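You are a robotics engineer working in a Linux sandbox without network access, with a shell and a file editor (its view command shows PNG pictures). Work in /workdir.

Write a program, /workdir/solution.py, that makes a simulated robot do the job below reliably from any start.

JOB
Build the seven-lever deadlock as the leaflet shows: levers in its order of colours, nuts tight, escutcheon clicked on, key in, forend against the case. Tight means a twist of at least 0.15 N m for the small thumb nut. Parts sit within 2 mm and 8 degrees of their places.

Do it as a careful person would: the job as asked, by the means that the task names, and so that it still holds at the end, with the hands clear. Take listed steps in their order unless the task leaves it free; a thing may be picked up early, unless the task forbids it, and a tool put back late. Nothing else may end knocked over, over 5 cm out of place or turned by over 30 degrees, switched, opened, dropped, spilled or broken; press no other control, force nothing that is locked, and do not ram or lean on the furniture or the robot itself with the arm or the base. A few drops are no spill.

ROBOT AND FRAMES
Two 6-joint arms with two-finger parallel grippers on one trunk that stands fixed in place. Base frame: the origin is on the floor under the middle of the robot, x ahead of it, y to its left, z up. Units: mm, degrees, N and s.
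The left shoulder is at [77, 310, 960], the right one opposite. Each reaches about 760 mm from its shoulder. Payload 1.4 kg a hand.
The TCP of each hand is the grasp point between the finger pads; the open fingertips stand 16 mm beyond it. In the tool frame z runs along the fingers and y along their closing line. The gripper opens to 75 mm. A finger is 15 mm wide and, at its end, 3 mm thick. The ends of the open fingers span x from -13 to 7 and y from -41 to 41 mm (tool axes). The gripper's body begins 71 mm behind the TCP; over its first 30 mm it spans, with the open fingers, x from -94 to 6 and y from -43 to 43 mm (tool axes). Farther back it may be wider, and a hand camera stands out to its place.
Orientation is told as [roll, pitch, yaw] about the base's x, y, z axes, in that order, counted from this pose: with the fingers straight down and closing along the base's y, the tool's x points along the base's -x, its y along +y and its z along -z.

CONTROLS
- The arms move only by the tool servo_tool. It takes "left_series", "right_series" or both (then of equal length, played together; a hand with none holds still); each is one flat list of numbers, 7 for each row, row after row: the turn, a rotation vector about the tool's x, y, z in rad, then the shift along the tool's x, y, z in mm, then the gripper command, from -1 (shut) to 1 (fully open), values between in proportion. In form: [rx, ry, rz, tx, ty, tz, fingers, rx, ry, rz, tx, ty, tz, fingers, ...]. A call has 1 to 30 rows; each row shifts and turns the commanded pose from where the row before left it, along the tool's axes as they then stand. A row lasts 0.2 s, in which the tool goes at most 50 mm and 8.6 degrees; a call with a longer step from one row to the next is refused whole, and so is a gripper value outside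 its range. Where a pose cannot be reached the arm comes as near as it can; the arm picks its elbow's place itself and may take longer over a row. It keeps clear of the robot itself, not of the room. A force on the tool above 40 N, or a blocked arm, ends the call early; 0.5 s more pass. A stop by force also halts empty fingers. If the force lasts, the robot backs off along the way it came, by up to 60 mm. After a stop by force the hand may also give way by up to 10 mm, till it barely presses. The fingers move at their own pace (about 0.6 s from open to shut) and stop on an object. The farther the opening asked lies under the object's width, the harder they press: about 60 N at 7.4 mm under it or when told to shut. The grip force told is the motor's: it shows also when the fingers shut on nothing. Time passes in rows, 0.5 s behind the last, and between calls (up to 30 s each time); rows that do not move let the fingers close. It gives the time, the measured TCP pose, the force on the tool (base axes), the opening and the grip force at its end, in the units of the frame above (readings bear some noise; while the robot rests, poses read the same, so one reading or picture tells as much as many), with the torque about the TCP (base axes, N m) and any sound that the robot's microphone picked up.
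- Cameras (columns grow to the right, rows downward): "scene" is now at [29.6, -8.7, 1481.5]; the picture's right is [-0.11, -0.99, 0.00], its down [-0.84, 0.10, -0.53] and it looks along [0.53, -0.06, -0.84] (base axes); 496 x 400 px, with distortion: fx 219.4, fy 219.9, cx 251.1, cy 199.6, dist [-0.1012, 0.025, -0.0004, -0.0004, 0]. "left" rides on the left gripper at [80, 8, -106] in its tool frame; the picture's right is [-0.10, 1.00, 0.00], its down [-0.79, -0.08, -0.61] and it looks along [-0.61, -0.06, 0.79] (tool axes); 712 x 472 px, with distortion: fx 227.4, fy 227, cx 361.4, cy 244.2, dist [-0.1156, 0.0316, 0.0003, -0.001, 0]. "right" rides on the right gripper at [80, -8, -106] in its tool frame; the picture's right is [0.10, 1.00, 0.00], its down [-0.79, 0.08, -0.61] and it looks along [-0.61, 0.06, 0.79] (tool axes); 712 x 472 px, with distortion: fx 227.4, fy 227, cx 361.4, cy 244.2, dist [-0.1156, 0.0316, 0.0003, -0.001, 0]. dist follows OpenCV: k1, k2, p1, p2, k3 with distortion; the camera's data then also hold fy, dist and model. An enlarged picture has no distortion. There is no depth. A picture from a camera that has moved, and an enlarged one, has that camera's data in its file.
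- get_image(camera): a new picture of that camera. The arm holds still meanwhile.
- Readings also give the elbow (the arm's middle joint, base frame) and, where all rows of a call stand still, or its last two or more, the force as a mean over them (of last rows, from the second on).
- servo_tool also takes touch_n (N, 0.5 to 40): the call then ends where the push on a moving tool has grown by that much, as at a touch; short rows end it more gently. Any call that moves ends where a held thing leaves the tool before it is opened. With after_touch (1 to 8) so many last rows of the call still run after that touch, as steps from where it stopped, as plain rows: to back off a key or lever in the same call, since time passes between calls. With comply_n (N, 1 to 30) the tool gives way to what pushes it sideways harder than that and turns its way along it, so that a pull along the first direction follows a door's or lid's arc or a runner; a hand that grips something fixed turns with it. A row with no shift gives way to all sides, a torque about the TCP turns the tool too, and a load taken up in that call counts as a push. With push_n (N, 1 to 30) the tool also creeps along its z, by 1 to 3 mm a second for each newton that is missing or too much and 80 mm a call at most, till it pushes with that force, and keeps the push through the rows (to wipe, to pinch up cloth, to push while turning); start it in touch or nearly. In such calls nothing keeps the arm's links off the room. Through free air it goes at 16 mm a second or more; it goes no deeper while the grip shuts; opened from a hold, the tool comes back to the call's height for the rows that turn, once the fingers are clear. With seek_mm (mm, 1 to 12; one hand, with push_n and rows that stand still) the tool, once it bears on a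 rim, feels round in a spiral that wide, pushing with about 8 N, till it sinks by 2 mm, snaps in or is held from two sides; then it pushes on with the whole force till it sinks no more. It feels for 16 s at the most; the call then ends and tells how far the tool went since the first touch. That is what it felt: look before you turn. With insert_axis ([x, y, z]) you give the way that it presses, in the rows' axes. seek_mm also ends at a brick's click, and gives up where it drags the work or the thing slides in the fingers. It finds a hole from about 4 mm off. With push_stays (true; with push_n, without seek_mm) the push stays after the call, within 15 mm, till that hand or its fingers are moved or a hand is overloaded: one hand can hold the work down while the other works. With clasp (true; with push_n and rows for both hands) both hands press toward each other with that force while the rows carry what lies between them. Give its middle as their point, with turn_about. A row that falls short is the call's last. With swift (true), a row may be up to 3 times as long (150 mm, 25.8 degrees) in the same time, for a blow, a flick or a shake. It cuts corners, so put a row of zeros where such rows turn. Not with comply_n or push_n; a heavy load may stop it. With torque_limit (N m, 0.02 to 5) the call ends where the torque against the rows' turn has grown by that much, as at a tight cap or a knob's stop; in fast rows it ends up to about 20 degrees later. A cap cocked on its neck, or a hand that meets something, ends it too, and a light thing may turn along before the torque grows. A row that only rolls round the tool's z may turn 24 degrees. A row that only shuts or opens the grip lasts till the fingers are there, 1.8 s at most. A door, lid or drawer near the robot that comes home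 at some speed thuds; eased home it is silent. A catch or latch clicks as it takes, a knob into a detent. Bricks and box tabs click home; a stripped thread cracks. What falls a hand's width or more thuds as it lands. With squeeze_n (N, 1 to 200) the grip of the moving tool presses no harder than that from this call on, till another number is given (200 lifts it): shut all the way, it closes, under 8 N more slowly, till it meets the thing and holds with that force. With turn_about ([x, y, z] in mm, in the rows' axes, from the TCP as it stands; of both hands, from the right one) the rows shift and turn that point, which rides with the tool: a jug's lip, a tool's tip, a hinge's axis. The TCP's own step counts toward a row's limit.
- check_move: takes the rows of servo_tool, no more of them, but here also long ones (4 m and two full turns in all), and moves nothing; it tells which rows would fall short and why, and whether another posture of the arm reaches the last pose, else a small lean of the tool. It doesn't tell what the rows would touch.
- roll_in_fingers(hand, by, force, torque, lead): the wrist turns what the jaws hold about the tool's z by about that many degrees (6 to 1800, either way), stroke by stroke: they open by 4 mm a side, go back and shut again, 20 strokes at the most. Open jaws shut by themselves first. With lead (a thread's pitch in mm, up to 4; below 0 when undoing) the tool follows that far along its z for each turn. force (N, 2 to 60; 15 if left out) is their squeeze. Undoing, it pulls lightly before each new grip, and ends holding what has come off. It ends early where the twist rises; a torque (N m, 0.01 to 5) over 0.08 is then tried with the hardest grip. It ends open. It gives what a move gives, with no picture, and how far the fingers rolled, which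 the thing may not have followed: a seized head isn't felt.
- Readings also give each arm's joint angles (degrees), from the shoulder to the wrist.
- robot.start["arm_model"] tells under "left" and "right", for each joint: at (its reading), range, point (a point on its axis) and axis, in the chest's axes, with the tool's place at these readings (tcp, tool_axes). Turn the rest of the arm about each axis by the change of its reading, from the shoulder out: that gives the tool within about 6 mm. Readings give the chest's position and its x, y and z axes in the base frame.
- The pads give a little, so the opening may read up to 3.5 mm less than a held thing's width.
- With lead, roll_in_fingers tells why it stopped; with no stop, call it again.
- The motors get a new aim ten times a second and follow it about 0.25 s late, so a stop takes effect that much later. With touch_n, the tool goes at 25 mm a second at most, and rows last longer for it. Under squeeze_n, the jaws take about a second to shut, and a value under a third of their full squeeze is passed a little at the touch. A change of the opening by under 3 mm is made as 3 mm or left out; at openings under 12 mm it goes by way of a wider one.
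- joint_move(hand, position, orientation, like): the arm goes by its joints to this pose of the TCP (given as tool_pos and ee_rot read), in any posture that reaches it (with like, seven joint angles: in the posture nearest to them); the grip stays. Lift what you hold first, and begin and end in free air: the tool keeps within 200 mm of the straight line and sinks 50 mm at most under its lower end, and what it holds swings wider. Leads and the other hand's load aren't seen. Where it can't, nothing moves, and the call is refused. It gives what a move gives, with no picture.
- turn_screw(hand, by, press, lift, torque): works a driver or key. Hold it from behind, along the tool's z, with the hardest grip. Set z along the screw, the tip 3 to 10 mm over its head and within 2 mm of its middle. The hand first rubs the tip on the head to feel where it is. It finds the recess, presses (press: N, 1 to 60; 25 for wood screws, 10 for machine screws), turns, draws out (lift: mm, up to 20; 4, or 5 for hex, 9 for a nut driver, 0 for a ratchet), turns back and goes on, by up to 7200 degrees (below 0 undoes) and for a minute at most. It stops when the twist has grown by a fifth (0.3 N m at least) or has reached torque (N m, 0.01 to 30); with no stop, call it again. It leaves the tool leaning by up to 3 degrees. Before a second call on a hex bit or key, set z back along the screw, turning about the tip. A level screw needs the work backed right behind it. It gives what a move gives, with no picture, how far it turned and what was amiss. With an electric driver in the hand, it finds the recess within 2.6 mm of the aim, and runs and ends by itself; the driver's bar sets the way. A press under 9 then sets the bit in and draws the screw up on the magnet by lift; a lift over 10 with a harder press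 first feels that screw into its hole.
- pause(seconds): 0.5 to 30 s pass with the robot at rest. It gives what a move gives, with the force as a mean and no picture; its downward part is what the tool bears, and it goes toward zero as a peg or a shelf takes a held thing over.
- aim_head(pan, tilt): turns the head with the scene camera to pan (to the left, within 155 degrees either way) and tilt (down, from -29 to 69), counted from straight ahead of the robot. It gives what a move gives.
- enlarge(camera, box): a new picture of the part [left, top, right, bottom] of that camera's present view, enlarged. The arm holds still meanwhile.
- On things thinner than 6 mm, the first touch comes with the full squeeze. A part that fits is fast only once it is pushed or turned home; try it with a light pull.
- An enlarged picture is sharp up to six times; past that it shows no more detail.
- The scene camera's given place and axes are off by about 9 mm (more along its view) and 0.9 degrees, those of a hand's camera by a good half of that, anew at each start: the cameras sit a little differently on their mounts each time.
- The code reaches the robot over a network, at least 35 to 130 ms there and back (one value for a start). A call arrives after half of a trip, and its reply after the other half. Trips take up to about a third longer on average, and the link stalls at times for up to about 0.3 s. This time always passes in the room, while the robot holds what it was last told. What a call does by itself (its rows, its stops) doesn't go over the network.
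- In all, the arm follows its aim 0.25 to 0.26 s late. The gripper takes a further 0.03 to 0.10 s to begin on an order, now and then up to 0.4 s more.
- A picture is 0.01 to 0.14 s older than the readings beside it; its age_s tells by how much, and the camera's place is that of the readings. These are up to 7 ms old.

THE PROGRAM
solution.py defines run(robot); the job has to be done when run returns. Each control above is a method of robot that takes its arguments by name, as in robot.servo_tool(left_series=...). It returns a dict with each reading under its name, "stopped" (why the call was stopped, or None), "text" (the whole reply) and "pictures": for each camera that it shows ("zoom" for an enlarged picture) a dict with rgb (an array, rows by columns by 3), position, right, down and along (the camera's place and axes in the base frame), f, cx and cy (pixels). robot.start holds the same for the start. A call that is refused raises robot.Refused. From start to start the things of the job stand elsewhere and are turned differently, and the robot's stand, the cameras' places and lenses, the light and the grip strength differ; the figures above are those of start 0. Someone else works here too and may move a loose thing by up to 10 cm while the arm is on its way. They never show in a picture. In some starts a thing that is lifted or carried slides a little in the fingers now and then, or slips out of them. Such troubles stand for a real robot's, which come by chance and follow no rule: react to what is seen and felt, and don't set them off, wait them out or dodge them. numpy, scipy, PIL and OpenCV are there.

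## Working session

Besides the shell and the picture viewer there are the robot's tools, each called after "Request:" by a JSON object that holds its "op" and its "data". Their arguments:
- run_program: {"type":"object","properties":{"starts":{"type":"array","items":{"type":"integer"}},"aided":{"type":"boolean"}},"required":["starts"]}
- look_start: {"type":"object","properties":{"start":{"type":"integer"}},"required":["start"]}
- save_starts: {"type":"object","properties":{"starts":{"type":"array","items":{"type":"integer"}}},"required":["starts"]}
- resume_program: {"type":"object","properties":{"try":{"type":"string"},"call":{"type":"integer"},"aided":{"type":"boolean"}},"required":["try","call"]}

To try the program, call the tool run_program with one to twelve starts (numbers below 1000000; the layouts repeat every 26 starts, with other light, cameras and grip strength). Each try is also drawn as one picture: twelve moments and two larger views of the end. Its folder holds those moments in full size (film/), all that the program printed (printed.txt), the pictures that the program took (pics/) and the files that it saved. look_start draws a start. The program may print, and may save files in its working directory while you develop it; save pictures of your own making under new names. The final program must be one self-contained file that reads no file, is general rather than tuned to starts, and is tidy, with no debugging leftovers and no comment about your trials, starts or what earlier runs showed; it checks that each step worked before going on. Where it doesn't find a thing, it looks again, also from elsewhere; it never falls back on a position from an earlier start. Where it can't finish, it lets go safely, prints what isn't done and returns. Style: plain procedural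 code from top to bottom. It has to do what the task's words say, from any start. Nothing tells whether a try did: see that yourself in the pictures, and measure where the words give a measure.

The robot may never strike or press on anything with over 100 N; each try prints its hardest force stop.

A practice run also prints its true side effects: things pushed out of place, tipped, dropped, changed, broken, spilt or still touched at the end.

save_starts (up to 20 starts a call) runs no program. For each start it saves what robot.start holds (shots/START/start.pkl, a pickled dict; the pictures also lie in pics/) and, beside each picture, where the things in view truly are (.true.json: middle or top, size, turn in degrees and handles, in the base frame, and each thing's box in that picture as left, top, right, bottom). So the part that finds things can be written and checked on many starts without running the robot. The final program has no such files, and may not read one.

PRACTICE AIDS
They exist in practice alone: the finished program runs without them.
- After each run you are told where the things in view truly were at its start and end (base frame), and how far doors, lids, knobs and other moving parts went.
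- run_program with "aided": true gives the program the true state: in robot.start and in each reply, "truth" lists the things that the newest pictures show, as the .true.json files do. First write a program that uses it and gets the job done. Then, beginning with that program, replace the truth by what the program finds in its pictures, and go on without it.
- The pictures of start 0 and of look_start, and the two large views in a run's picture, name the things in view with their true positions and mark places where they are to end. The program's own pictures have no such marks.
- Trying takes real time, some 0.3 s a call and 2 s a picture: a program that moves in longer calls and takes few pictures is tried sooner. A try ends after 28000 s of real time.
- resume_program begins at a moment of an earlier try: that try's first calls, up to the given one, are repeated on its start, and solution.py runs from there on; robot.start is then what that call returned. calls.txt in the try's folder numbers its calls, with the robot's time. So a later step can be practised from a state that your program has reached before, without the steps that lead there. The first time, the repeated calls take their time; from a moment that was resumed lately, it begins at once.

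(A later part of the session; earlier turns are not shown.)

Request:
{"op": "run_program", "data": {"starts": [46,47,48,49,50,51,111,112,114,115,116,117], "aided": true}}

```text
start 46: the program ran to its end; ended at 374 s after 100 calls; force stops 0; side effects: none; picture: runs/067_start46/film.png
truly, at the start (base frame, mm): deadlock slide middle [269.0, -291.0, 751.0], turned 107.0 degrees; key guide middle [394.0, -354.0, 751.0], turned -170.0 degrees; deadlock lever middle [300.0, 33.0, 759.0], turned 164.0 degrees; deadlock lever middle [471.0, 237.0, 759.0], turned -161.0 degrees; deadlock lever middle [337.0, 143.0, 759.0], turned 163.0 degrees; deadlock lever middle [514.0, 129.0, 759.0], turned -156.0 degrees; deadlock lever middle [282.0, -22.0, 759.0], turned 159.0 degrees; deadlock lever middle [319.0, 88.0, 759.0], turned 163.0 degrees; deadlock lever middle [493.0, 183.0, 759.0], turned -156.0 degrees; deadlock cover middle [294.0, -148.0, 760.0], turned -127.0 degrees; deadlock key middle [555.0, -295.0, 781.0], turned -124.0 degrees; deadlock forend middle [620.0, -391.0, 763.0], turned -84.0 degrees; small thumb nut middle [441.0, -167.0, 745.0], turned -149.0 degrees; small thumb nut middle [423.0, -465.0, 745.0], turned -152.0 degrees; keyhole escutcheon middle [388.0, -205.0, 746.0], turned -99.0 degrees; cover rest middle [294.0, -148.0, 749.0], turned -127.0 degrees
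truly, at the end (base frame, mm): deadlock slide middle [269.0, -291.0, 751.0], turned 107.0 degrees; key guide middle [421.0, -39.0, 776.0], turned 90.0 degrees; deadlock lever middle [300.0, 33.0, 759.0], turned 164.0 degrees; deadlock lever middle [471.0, 237.0, 759.0], turned -161.0 degrees; deadlock lever middle [337.0, 143.0, 759.0], turned 163.0 degrees; deadlock lever middle [514.0, 129.0, 759.0], turned -156.0 degrees; deadlock lever middle [282.0, -22.0, 759.0], turned 159.0 degrees; deadlock lever middle [319.0, 88.0, 759.0], turned 163.0 degrees; deadlock lever middle [493.0, 183.0, 759.0], turned -156.0 degrees; deadlock cover middle [294.0, -148.0, 760.0], turned -127.0 degrees; deadlock key middle [555.0, -295.0, 781.0], turned -124.0 degrees; deadlock forend middle [620.0, -391.0, 763.0], turned -84.0 degrees; small thumb nut middle [441.0, -167.0, 745.0], turned -149.0 degrees; small thumb nut middle [423.0, -465.0, 745.0], turned -152.0 degrees; keyhole escutcheon middle [388.0, -205.0, 746.0], turned -99.0 degrees; latch plate middle [335.0, -711.0, 760.0], turned 3.0 degrees
Stopped: no hand can take the guide to its place. Not done: guide, slide, lever, lever, lever, lever, lever, lever, lever, cover, nut, nut, escutcheon, key, forend.

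start 47: the program ran to its end; ended at 1607 s after 765 calls; force stops 0; side effects: none; picture: runs/067_start47/film.png
truly, at the start (base frame, mm): deadlock slide middle [328.0, 54.0, 751.0], turned -26.0 degrees; key guide middle [521.0, -63.0, 751.0], turned 169.0 degrees; deadlock lever middle [310.0, 229.0, 759.0], turned 168.0 degrees; deadlock lever middle [533.0, 359.0, 759.0], turned 147.0 degrees; deadlock lever middle [338.0, 342.0, 759.0], turned 167.0 degrees; deadlock lever middle [476.0, 258.0, 759.0], turned 152.0 degrees; deadlock lever middle [296.0, 173.0, 759.0], turned 163.0 degrees; deadlock lever middle [324.0, 285.0, 759.0], turned 167.0 degrees; deadlock lever middle [505.0, 308.0, 759.0], turned 152.0 degrees; deadlock cover middle [441.0, -24.0, 760.0], turned -76.0 degrees; deadlock key middle [618.0, -129.0, 781.0], turned -97.0 degrees; deadlock forend middle [674.0, -233.0, 763.0], turned -72.0 degrees; small thumb nut middle [552.0, -168.0, 745.0], turned -114.0 degrees; small thumb nut middle [350.0, -168.0, 745.0], turned -82.0 degrees; keyhole escutcheon middle [478.0, -154.0, 746.0], turned 66.0 degrees; long lever rest middle [317.0, 257.0, 749.0], turned -104.0 degrees
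truly, at the end (base frame, mm): 
Stopped: the lever does not go in. Not done: lever, lever, cover, nut, nut, escutcheon, key, forend.

start 48: the program ran to its end; ended at 1721 s after 535 calls; force stops 0; side effects: none; picture: runs/067_start48/film.png
truly, at the start (base frame, mm): deadlock slide middle [484.0, -106.0, 751.0], turned -137.0 degrees; key guide middle [284.0, -146.0, 751.0], turned -156.0 degrees; deadlock lever middle [235.0, 71.0, 759.0], turned -166.0 degrees; deadlock lever middle [415.0, 200.0, 759.0], turned 167.0 degrees; deadlock lever middle [211.0, 185.0, 759.0], turned -167.0 degrees; deadlock lever middle [395.0, 86.0, 759.0], turned 172.0 degrees; deadlock lever middle [247.0, 14.0, 759.0], turned -171.0 degrees; deadlock lever middle [223.0, 128.0, 759.0], turned -167.0 degrees; deadlock lever middle [405.0, 143.0, 759.0], turned 172.0 degrees; deadlock cover middle [253.0, -237.0, 760.0], turned -125.0 degrees; deadlock key middle [510.0, -285.0, 781.0], turned -80.0 degrees; deadlock forend middle [475.0, -414.0, 763.0], turned -95.0 degrees; small thumb nut middle [419.0, -264.0, 745.0], turned -110.0 degrees; small thumb nut middle [379.0, -452.0, 745.0], turned -155.0 degrees; keyhole escutcheon middle [439.0, -341.0, 746.0], turned 125.0 degrees; cover rest middle [253.0, -237.0, 749.0], turned -125.0 degrees
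truly, at the end (base frame, mm): 
Stopped: the cover cannot be taken. Not done: cover, nut, nut, escutcheon, key, forend.

start 49: the program ran to its end; ended at 1610 s after 658 calls; force stops 0; side effects: none; picture: runs/067_start49/film.png
truly, at the start (base frame, mm): deadlock slide middle [403.0, -124.0, 751.0], turned -10.0 degrees; key guide middle [575.0, -306.0, 751.0], turned 136.0 degrees; deadlock lever middle [416.0, 118.0, 759.0], turned -178.0 degrees; deadlock lever middle [541.0, 208.0, 759.0], turned 159.0 degrees; deadlock lever middle [417.0, 234.0, 759.0], turned -179.0 degrees; deadlock lever middle [505.0, 98.0, 759.0], turned 164.0 degrees; deadlock lever middle [416.0, 60.0, 759.0], turned 177.0 degrees; deadlock lever middle [416.0, 176.0, 759.0], turned -179.0 degrees; deadlock lever middle [523.0, 153.0, 759.0], turned 164.0 degrees; deadlock cover middle [541.0, -216.0, 760.0], turned -106.0 degrees; deadlock key middle [634.0, -238.0, 781.0], turned -79.0 degrees; deadlock forend middle [651.0, -409.0, 763.0], turned -91.0 degrees; small thumb nut middle [348.0, -289.0, 745.0], turned 162.0 degrees; small thumb nut middle [376.0, -333.0, 745.0], turned -12.0 degrees; keyhole escutcheon middle [444.0, -233.0, 746.0], turned -6.0 degrees; cover rest middle [541.0, -216.0, 749.0], turned -106.0 degrees
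truly, at the end (base frame, mm): deadlock slide middle [495.0, -68.0, 776.0], turned -90.0 degrees; key guide middle [470.0, -51.0, 776.0], turned -90.0 degrees; deadlock lever middle [495.0, -46.0, 770.0], turned -89.0 degrees; deadlock lever middle [495.0, -46.0, 783.0], turned -90.0 degrees; deadlock lever middle [496.0, -46.0, 775.0], turned -88.0 degrees; deadlock lever middle [495.0, -46.0, 786.0], turned -90.0 degrees; deadlock lever middle [496.0, -46.0, 780.0], turned -89.0 degrees; deadlock lever middle [496.0, -46.0, 773.0], turned -88.0 degrees; deadlock lever middle [496.0, -46.0, 778.0], turned -89.0 degrees; deadlock cover middle [485.0, -55.0, 790.0], turned -89.0 degrees; deadlock key middle [472.0, -51.0, 800.0], turned -90.0 degrees; deadlock forend middle [484.0, -107.0, 774.0], turned -90.0 degrees; small thumb nut middle [469.0, -91.0, 802.0], turned 92.0 degrees; small thumb nut middle [468.0, -16.0, 802.0], turned 17.0 degrees; keyhole escutcheon middle [470.0, -51.0, 794.0], turned -89.0 degrees; latch plate middle [385.0, -711.0, 760.0], turned 3.0 degrees
The deadlock is built.

start 50: the program ran to its end; ended at 1385 s after 527 calls; force stops 0; side effects: none; picture: runs/067_start50/film.png
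truly, at the start (base frame, mm): deadlock slide middle [271.0, -121.0, 751.0], turned -123.0 degrees; key guide middle [297.0, -19.0, 751.0], turned -31.0 degrees; deadlock lever middle [320.0, 209.0, 759.0], turned -177.0 degrees; deadlock lever middle [448.0, 375.0, 759.0], turned 163.0 degrees; deadlock lever middle [318.0, 325.0, 759.0], turned -178.0 degrees; deadlock lever middle [420.0, 262.0, 759.0], turned 168.0 degrees; deadlock lever middle [322.0, 151.0, 759.0], turned 178.0 degrees; deadlock lever middle [319.0, 267.0, 759.0], turned -178.0 degrees; deadlock lever middle [434.0, 318.0, 759.0], turned 168.0 degrees; deadlock cover middle [503.0, -125.0, 760.0], turned -85.0 degrees; deadlock key middle [610.0, -132.0, 781.0], turned -82.0 degrees; deadlock forend middle [590.0, -254.0, 763.0], turned -117.0 degrees; small thumb nut middle [436.0, -148.0, 745.0], turned 24.0 degrees; small thumb nut middle [331.0, -306.0, 745.0], turned 64.0 degrees; keyhole escutcheon middle [453.0, -248.0, 746.0], turned -153.0 degrees; long lever rest middle [320.0, 238.0, 749.0], turned -89.0 degrees
truly, at the end (base frame, mm): deadlock slide middle [445.0, 31.0, 776.0], turned -90.0 degrees; key guide middle [420.0, 49.0, 776.0], turned -90.0 degrees; deadlock lever middle [445.0, 54.0, 770.0], turned -91.0 degrees; deadlock lever middle [445.0, 54.0, 783.0], turned -90.0 degrees; deadlock lever middle [445.0, 54.0, 775.0], turned -89.0 degrees; deadlock lever middle [445.0, 54.0, 778.0], turned -90.0 degrees; deadlock lever middle [445.0, 54.0, 780.0], turned -90.0 degrees; deadlock lever middle [445.0, 54.0, 773.0], turned -89.0 degrees; deadlock lever middle [445.0, 54.0, 786.0], turned -90.0 degrees; deadlock cover middle [435.0, 45.0, 790.0], turned -90.0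 degrees; deadlock key middle [544.0, -44.0, 744.0], turned 84.0 degrees; deadlock forend middle [590.0, -254.0, 763.0], turned -117.0 degrees; small thumb nut middle [418.0, 84.0, 802.0], turned -4.0 degrees; small thumb nut middle [419.0, 9.0, 802.0], turned -23.0 degrees; keyhole escutcheon middle [420.0, 49.0, 794.0], turned -90.0 degrees; latch plate middle [335.0, -611.0, 760.0], turned 3.0 degrees
Stopped: no hand can take the key to its place. Not done: key, forend.

start 51: the program ran to its end; ended at 1436 s after 322 calls; force stops 0; side effects: none; picture: runs/067_start51/film.png
truly, at the start (base frame, mm): deadlock slide middle [269.0, -129.0, 751.0], turned 145.0 degrees; key guide middle [206.0, -359.0, 751.0], turned 95.0 degrees; deadlock lever middle [257.0, 305.0, 759.0], turned -178.0 degrees; deadlock lever middle [479.0, 345.0, 759.0], turned 159.0 degrees; deadlock lever middle [256.0, 421.0, 759.0], turned -179.0 degrees; deadlock lever middle [443.0, 235.0, 759.0], turned 164.0 degrees; deadlock lever middle [257.0, 247.0, 759.0], turned 177.0 degrees; deadlock lever middle [257.0, 363.0, 759.0], turned -179.0 degrees; deadlock lever middle [461.0, 290.0, 759.0], turned 164.0 degrees; deadlock cover middle [398.0, -74.0, 760.0], turned -113.0 degrees; deadlock key middle [473.0, -209.0, 781.0], turned -114.0 degrees; deadlock forend middle [465.0, -314.0, 763.0], turned -71.0 degrees; small thumb nut middle [359.0, -203.0, 745.0], turned 63.0 degrees; small thumb nut middle [417.0, -394.0, 745.0], turned -62.0 degrees; keyhole escutcheon middle [270.0, -226.0, 746.0], turned 71.0 degrees; cover rest middle [398.0, -74.0, 749.0], turned -113.0 degrees
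truly, at the end (base frame, mm): deadlock slide middle [288.0, -113.0, 751.0], turned 147.0 degrees; key guide middle [210.0, 99.0, 748.0], turned 96.0 degrees; deadlock lever middle [257.0, 305.0, 759.0], turned -178.0 degrees; deadlock lever middle [479.0, 345.0, 759.0], turned 159.0 degrees; deadlock lever middle [256.0, 421.0, 759.0], turned -179.0 degrees; deadlock lever middle [443.0, 235.0, 759.0], turned 164.0 degrees; deadlock lever middle [257.0, 247.0, 759.0], turned 177.0 degrees; deadlock lever middle [257.0, 363.0, 759.0], turned -179.0 degrees; deadlock lever middle [461.0, 290.0, 759.0], turned 164.0 degrees; deadlock cover middle [398.0, -74.0, 760.0], turned -113.0 degrees; deadlock key middle [473.0, -209.0, 781.0], turned -114.0 degrees; deadlock forend middle [465.0, -314.0, 763.0], turned -71.0 degrees; small thumb nut middle [359.0, -203.0, 745.0], turned 63.0 degrees; small thumb nut middle [417.0, -394.0, 745.0], turned -62.0 degrees; keyhole escutcheon middle [270.0, -226.0, 746.0], turned 71.0 degrees; long lever rest middle [257.0, 334.0, 749.0], turned -90.0 degrees
Stopped: the guide cannot be taken. Not done: guide, slide, lever, lever, lever, lever, lever, lever, lever, cover, nut, nut, escutcheon, key, forend.

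start 111: the program ran to its end; ended at 431 s after 119 calls; force stops 0; side effects: none; picture: runs/067_start111/film.png
truly, at the start (base frame, mm): deadlock slide middle [266.0, -10.0, 751.0], turned 110.0 degrees; key guide middle [240.0, -375.0, 751.0], turned 112.0 degrees; deadlock lever middle [306.0, 253.0, 759.0], turned -171.0 degrees; deadlock lever middle [414.0, 186.0, 759.0], turned -156.0 degrees; deadlock lever middle [292.0, 368.0, 759.0], turned -172.0 degrees; deadlock lever middle [466.0, 82.0, 759.0], turned -151.0 degrees; deadlock lever middle [314.0, 195.0, 759.0], turned -176.0 degrees; deadlock lever middle [299.0, 310.0, 759.0], turned -172.0 degrees; deadlock lever middle [440.0, 134.0, 759.0], turned -151.0 degrees; deadlock cover middle [452.0, -110.0, 760.0], turned -63.0 degrees; deadlock key middle [474.0, -254.0, 781.0], turned -98.0 degrees; deadlock forend middle [600.0, -300.0, 763.0], turned -114.0 degrees; small thumb nut middle [317.0, -330.0, 745.0], turned -15.0 degrees; small thumb nut middle [390.0, -389.0, 745.0], turned 3.0 degrees; keyhole escutcheon middle [311.0, -185.0, 746.0], turned 106.0 degrees; cover rest middle [452.0, -110.0, 749.0], turned -63.0 degrees
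truly, at the end (base frame, mm): deadlock slide middle [266.0, -10.0, 751.0], turned 110.0 degrees; key guide middle [392.0, -4.0, 774.0], turned 14.0 degrees; deadlock lever middle [306.0, 253.0, 759.0], turned -171.0 degrees; deadlock lever middle [414.0, 186.0, 759.0], turned -156.0 degrees; deadlock lever middle [292.0, 368.0, 759.0], turned -172.0 degrees; deadlock lever middle [466.0, 82.0, 759.0], turned -151.0 degrees; deadlock lever middle [314.0, 195.0, 759.0], turned -176.0 degrees; deadlock lever middle [299.0, 310.0, 759.0], turned -172.0 degrees; deadlock lever middle [440.0, 134.0, 759.0], turned -151.0 degrees; deadlock cover middle [452.0, -110.0, 760.0], turned -63.0 degrees; deadlock key middle [474.0, -254.0, 781.0], turned -98.0 degrees; deadlock forend middle [600.0, -300.0, 763.0], turned -114.0 degrees; small thumb nut middle [317.0, -330.0, 745.0], turned -15.0 degrees; small thumb nut middle [390.0, -389.0, 745.0], turned 3.0 degrees; keyhole escutcheon middle [311.0, -185.0, 746.0], turned 106.0 degrees; long lever rest middle [303.0, 282.0, 749.0], turned -83.0 degrees
Stopped: no hand can take the guide to its place. Not done: guide, slide, lever, lever, lever, lever, lever, lever, lever, cover, nut, nut, escutcheon, key, forend.

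start 112: the program ran to its end; ended at 1218 s after 520 calls; force stops 0; side effects: none; picture: runs/067_start112/film.png
truly, at the start (base frame, mm): deadlock slide middle [337.0, -119.0, 751.0], turned -170.0 degrees; key guide middle [579.0, -257.0, 751.0], turned -39.0 degrees; deadlock lever middle [304.0, 192.0, 759.0], turned 169.0 degrees; deadlock lever middle [452.0, 331.0, 759.0], turned -175.0 degrees; deadlock lever middle [330.0, 305.0, 759.0], turned 168.0 degrees; deadlock lever middle [469.0, 216.0, 759.0], turned -170.0 degrees; deadlock lever middle [291.0, 136.0, 759.0], turned 164.0 degrees; deadlock lever middle [317.0, 249.0, 759.0], turned 168.0 degrees; deadlock lever middle [461.0, 273.0, 759.0], turned -170.0 degrees; deadlock cover middle [463.0, -60.0, 760.0], turned -80.0 degrees; deadlock key middle [588.0, -83.0, 781.0], turned -71.0 degrees; deadlock forend middle [671.0, -296.0, 763.0], turned -112.0 degrees; small thumb nut middle [501.0, -304.0, 745.0], turned 143.0 degrees; small thumb nut middle [531.0, -398.0, 745.0], turned 9.0 degrees; keyhole escutcheon middle [391.0, -290.0, 746.0], turned -118.0 degrees; long lever rest middle [310.0, 221.0, 749.0], turned -103.0 degrees
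truly, at the end (base frame, mm): deadlock slide middle [495.0, 31.0, 776.0], turned -90.0 degrees; key guide middle [470.0, 49.0, 776.0], turned -90.0 degrees; deadlock lever middle [495.0, 54.0, 770.0], turned -89.0 degrees; deadlock lever middle [495.0, 54.0, 783.0], turned -90.0 degrees; deadlock lever middle [495.0, 54.0, 775.0], turned -89.0 degrees; deadlock lever middle [495.0, 54.0, 780.0], turned -90.0 degrees; deadlock lever middle [495.0, 54.0, 773.0], turned -89.0 degrees; deadlock lever middle [495.0, 54.0, 786.0], turned -90.0 degrees; deadlock cover middle [486.0, 45.0, 790.0], turned -90.0 degrees; deadlock key middle [502.0, -65.0, 743.0], turned -7.0 degrees; deadlock forend middle [671.0, -296.0, 763.0], turned -112.0 degrees; small thumb nut middle [469.0, 9.0, 802.0], turned 127.0 degrees; small thumb nut middle [468.0, 84.0, 802.0], turned 61.0 degrees; keyhole escutcheon middle [471.0, 49.0, 794.0], turned -89.0 degrees; latch plate middle [385.0, -611.0, 760.0], turned 3.0 degrees; long lever rest middle [310.0, 221.0, 749.0], turned -103.0 degrees
Stopped: no hand can take the key to its place. Not done: key, forend.

start 114: the program ran to its end; ended at 4590 s after 1928 calls; force stops 0; side effects: none; picture: runs/067_start114/film.png
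truly, at the start (base frame, mm): deadlock slide middle [630.0, -89.0, 751.0], turned -11.0 degrees; key guide middle [343.0, -339.0, 751.0], turned -175.0 degrees; deadlock lever middle [372.0, 134.0, 759.0], turned 170.0 degrees; deadlock lever middle [569.0, 229.0, 759.0], turned -152.0 degrees; deadlock lever middle [396.0, 247.0, 759.0], turned 169.0 degrees; deadlock lever middle [629.0, 130.0, 759.0], turned -147.0 degrees; deadlock lever middle [361.0, 77.0, 759.0], turned 165.0 degrees; deadlock lever middle [384.0, 190.0, 759.0], turned 169.0 degrees; deadlock lever middle [599.0, 179.0, 759.0], turned -147.0 degrees; deadlock cover middle [413.0, -200.0, 760.0], turned -89.0 degrees; deadlock key middle [638.0, -208.0, 781.0], turned -95.0 degrees; deadlock forend middle [637.0, -283.0, 763.0], turned -90.0 degrees; small thumb nut middle [542.0, -186.0, 745.0], turned -176.0 degrees; small thumb nut middle [439.0, -474.0, 745.0], turned 37.0 degrees; keyhole escutcheon middle [528.0, -267.0, 746.0], turned -78.0 degrees; cover rest middle [413.0, -200.0, 749.0], turned -89.0 degrees
truly, at the end (base frame, mm): deadlock slide middle [545.0, -19.0, 776.0], turned -90.0 degrees; key guide middle [520.0, -1.0, 776.0], turned -90.0 degrees; deadlock lever middle [546.0, 4.0, 770.0], turned -88.0 degrees; deadlock lever middle [545.0, 4.0, 783.0], turned -90.0 degrees; deadlock lever middle [546.0, 4.0, 775.0], turned -88.0 degrees; deadlock lever middle [546.0, 4.0, 778.0], turned -88.0 degrees; deadlock lever middle [545.0, 4.0, 780.0], turned -90.0 degrees; deadlock lever middle [546.0, 4.0, 773.0], turned -88.0 degrees; deadlock lever middle [545.0, 4.0, 786.0], turned -91.0 degrees; deadlock cover middle [604.0, -13.0, 747.0], turned -92.0 degrees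; deadlock key middle [638.0, -208.0, 781.0], turned -95.0 degrees; deadlock forend middle [637.0, -283.0, 763.0], turned -90.0 degrees; small thumb nut middle [519.0, -41.0, 802.0], turned -145.0 degrees; small thumb nut middle [518.0, 34.0, 802.0], turned 67.0 degrees; keyhole escutcheon middle [520.0, -1.0, 793.0], turned -90.0 degrees; latch plate middle [435.0, -661.0, 760.0], turned 3.0 degrees
Stopped: the escutcheon cannot be taken. Not done: escutcheon, key, forend.

start 115: the program ran to its end; ended at 1179 s after 496 calls; force stops 0; side effects: none; picture: runs/067_start115/film.png
truly, at the start (base frame, mm): deadlock slide middle [267.0, -150.0, 751.0], turned -170.0 degrees; key guide middle [239.0, -441.0, 751.0], turned -116.0 degrees; deadlock lever middle [196.0, 157.0, 759.0], turned 176.0 degrees; deadlock lever middle [400.0, 192.0, 759.0], turned -157.0 degrees; deadlock lever middle [208.0, 272.0, 759.0], turned 175.0 degrees; deadlock lever middle [451.0, 87.0, 759.0], turned -152.0 degrees; deadlock lever middle [190.0, 99.0, 759.0], turned 171.0 degrees; deadlock lever middle [202.0, 214.0, 759.0], turned 175.0 degrees; deadlock lever middle [426.0, 139.0, 759.0], turned -152.0 degrees; deadlock cover middle [362.0, -249.0, 760.0], turned -102.0 degrees; deadlock key middle [470.0, -228.0, 781.0], turned -80.0 degrees; deadlock forend middle [459.0, -403.0, 763.0], turned -104.0 degrees; small thumb nut middle [286.0, -374.0, 745.0], turned 47.0 degrees; small thumb nut middle [235.0, -362.0, 745.0], turned -161.0 degrees; keyhole escutcheon middle [484.0, -296.0, 746.0], turned 171.0 degrees; cover rest middle [362.0, -249.0, 749.0], turned -102.0 degrees
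truly, at the end (base frame, mm): deadlock slide middle [395.0, -69.0, 776.0], turned -90.0 degrees; key guide middle [370.0, -51.0, 776.0], turned -90.0 degrees; deadlock lever middle [395.0, -46.0, 770.0], turned -90.0 degrees; deadlock lever middle [395.0, -46.0, 783.0], turned -90.0 degrees; deadlock lever middle [395.0, -46.0, 775.0], turned -90.0 degrees; deadlock lever middle [395.0, -46.0, 778.0], turned -90.0 degrees; deadlock lever middle [395.0, -46.0, 780.0], turned -90.0 degrees; deadlock lever middle [395.0, -46.0, 773.0], turned -90.0 degrees; deadlock lever middle [395.0, -46.0, 786.0], turned -90.0 degrees; deadlock cover middle [385.0, -55.0, 790.0], turned -90.0 degrees; deadlock key middle [470.0, -228.0, 781.0], turned -80.0 degrees; deadlock forend middle [459.0, -403.0, 763.0], turned -104.0 degrees; small thumb nut middle [369.0, -209.0, 750.0], turned 9.0 degrees; small thumb nut middle [235.0, -362.0, 745.0], turned -161.0 degrees; keyhole escutcheon middle [484.0, -296.0, 746.0], turned 171.0 degrees; long lever rest middle [201.0, 193.0, 749.0], turned -97.0 degrees
Stopped: the right arm is stopped on its way. Not done: nut, nut, escutcheon, key, forend.

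start 116: the program ran to its end; ended at 1801 s after 712 calls; force stops 0; side effects: none; picture: runs/067_start116/film.png
truly, at the start (base frame, mm): deadlock slide middle [339.0, 10.0, 751.0], turned -9.0 degrees; key guide middle [411.0, -115.0, 751.0], turned 145.0 degrees; deadlock lever middle [338.0, 283.0, 759.0], turned 165.0 degrees; deadlock lever middle [461.0, 329.0, 759.0], turned -172.0 degrees; deadlock lever middle [372.0, 394.0, 759.0], turned 164.0 degrees; deadlock lever middle [484.0, 215.0, 759.0], turned -167.0 degrees; deadlock lever middle [321.0, 228.0, 759.0], turned 160.0 degrees; deadlock lever middle [355.0, 338.0, 759.0], turned 164.0 degrees; deadlock lever middle [472.0, 272.0, 759.0], turned -167.0 degrees; deadlock cover middle [482.0, -126.0, 760.0], turned -94.0 degrees; deadlock key middle [566.0, -155.0, 781.0], turned -83.0 degrees; deadlock forend middle [684.0, -161.0, 763.0], turned -102.0 degrees; small thumb nut middle [359.0, -213.0, 745.0], turned -24.0 degrees; small thumb nut middle [530.0, -231.0, 745.0], turned 37.0 degrees; keyhole escutcheon middle [583.0, -243.0, 746.0], turned 175.0 degrees; long lever rest middle [346.0, 311.0, 749.0], turned -107.0 degrees
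truly, at the end (base frame, mm): deadlock slide middle [495.0, 31.0, 776.0], turned -90.0 degrees; key guide middle [470.0, 49.0, 776.0], turned 90.0 degrees; deadlock lever middle [495.0, 54.0, 770.0], turned -90.0 degrees; deadlock lever middle [495.0, 54.0, 783.0], turned -90.0 degrees; deadlock lever middle [495.0, 54.0, 775.0], turned -90.0 degrees; deadlock lever middle [494.0, 54.0, 786.0], turned -92.0 degrees; deadlock lever middle [495.0, 54.0, 780.0], turned -90.0 degrees; deadlock lever middle [494.0, 54.0, 773.0], turned -91.0 degrees; deadlock lever middle [495.0, 54.0, 778.0], turned -90.0 degrees; deadlock cover middle [486.0, 45.0, 790.0], turned -90.0 degrees; deadlock key middle [475.0, 50.0, 800.0], turned -90.0 degrees; deadlock forend middle [485.0, -7.0, 774.0], turned -90.0 degrees; small thumb nut middle [469.0, 9.0, 802.0], turned 146.0 degrees; small thumb nut middle [468.0, 84.0, 802.0], turned 153.0 degrees; keyhole escutcheon middle [471.0, 49.0, 794.0], turned -89.0 degrees; long lever rest middle [346.0, 311.0, 749.0], turned -107.0 degrees
The deadlock is built.

start 117: the program ran to its end; ended at 2680 s after 538 calls; force stops 0; side effects: lev ward on the floor; picture: runs/067_start117/film.png
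truly, at the start (base frame, mm): deadlock slide middle [325.0, -180.0, 751.0], turned 2.0 degrees; key guide middle [501.0, -45.0, 751.0], turned 162.0 degrees; deadlock lever middle [349.0, 211.0, 759.0], turned 179.0 degrees; deadlock lever middle [464.0, 364.0, 759.0], turned 176.0 degrees; deadlock lever middle [356.0, 327.0, 759.0], turned 178.0 degrees; deadlock lever middle [461.0, 248.0, 759.0], turned -179.0 degrees; deadlock lever middle [345.0, 153.0, 759.0], turned 174.0 degrees; deadlock lever middle [352.0, 269.0, 759.0], turned 178.0 degrees; deadlock lever middle [462.0, 306.0, 759.0], turned -179.0 degrees; deadlock cover middle [345.0, -63.0, 760.0], turned -92.0 degrees; deadlock key middle [648.0, -132.0, 781.0], turned -118.0 degrees; deadlock forend middle [698.0, -250.0, 763.0], turned -126.0 degrees; small thumb nut middle [421.0, -257.0, 745.0], turned 45.0 degrees; small thumb nut middle [534.0, -431.0, 745.0], turned 79.0 degrees; keyhole escutcheon middle [568.0, -233.0, 746.0], turned 176.0 degrees; cover rest middle [345.0, -63.0, 749.0], turned -92.0 degrees
truly, at the end (base frame, mm): deadlock slide middle [317.0, -172.0, 751.0], turned 3.0 degrees; deadlock lever middle [349.0, 211.0, 759.0], turned 179.0 degrees; deadlock lever middle [464.0, 364.0, 759.0], turned 176.0 degrees; deadlock lever middle [356.0, 327.0, 759.0], turned 178.0 degrees; deadlock lever middle [461.0, 248.0, 759.0], turned -179.0 degrees; deadlock lever middle [345.0, 153.0, 759.0], turned 174.0 degrees; deadlock lever middle [352.0, 269.0, 759.0], turned 178.0 degrees; deadlock lever middle [462.0, 306.0, 759.0], turned -179.0 degrees; deadlock cover middle [345.0, -63.0, 760.0], turned -92.0 degrees; deadlock forend middle [698.0, -250.0, 763.0], turned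 -126.0 degrees; small thumb nut middle [421.0, -257.0, 745.0], turned 45.0 degrees; small thumb nut middle [534.0, -431.0, 745.0], turned 79.0 degrees; keyhole escutcheon middle [568.0, -233.0, 746.0], turned 176.0 degrees; latch plate middle [385.0, -611.0, 760.0], turned 3.0 degrees; long lever rest middle [350.0, 240.0, 749.0], turned -93.0 degrees; latch plate middle [385.0, -673.0, 760.0], turned -2.0 degrees
Stopped: the guide cannot be taken. Not done: guide, slide, lever, lever, lever, lever, lever, lever, lever, cover, nut, nut, escutcheon, key, forend.
```

```bash
cd /workdir/dev; ls; wc -l kin.py shape.py parts.py see.py act.py plan.py look.py grasp.py fit.py job.py; free -m; ls /workdir/runs | tail -15
```

```text
__pycache__
a.py
act.py
b1.py
bak32
bak35
bak37
bak52
bak57
bak59
build.py
c10.py
c11.py
c3.py
c4.py
c5.py
c6.py
c7.py
c8.py
c9.py
case2.pkl
case3.pkl
caseT.pkl
dbg.py
dropstub.py
e.py
e1.py
e2.py
e3.py
e4.py
e5.py
ed.py
ev.py
f1.py
f10.py
f11.py
f12.py
f2.py
f3.py
f4.py
f5.py
f6.py
f7.py
f8.py
f9.py
final.py
final_063.py
final_064.py
fing.pkl
fit.py
full.py
g1.py
g2.py
grasp.py
harness.py
job.py
k1.py
k2.py
k3.py
k4.py
k5.py
k6.py
k7.py
kin.py
layouts.pkl
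lg.sh
look.py
lv.py
m1.py
m2.py
m3.py
memlog.sh
old.py
old_files
p1.py
p2.py
p3.py
p4.py
p5.py
p6.py
p7.py
p8.py
p9.py
parts.py
plan.py
q1.py
r108.py
raw.py
res.sh
rob0.py
s1.py
s2.py
s3.py
s4.py
s5.py
safe_043.py
see.py
shape.py
sm.py
stub.py
t1.py
t2.py
t3.py
t4.py
t5.py
v.py
vw.py
w2.py
x1.py
x2.py
x3.py
x4.py
x5.py
z.py
z2.py
   129 kin.py
    96 shape.py
   153 parts.py
   243 see.py
   203 act.py
   184 plan.py
   594 look.py
   368 grasp.py
   395 fit.py
    93 job.py
  2458 total
               total        used        free      shared  buff/cache   available
Mem:            3984         409        3510          13         346        3575
Swap:              0           0           0
064_start25
065_start108
066_start108
067_start111
067_start112
067_start114
067_start115
067_start116
067_start117
067_start46
067_start47
067_start48
067_start49
067_start50
067_start51
```

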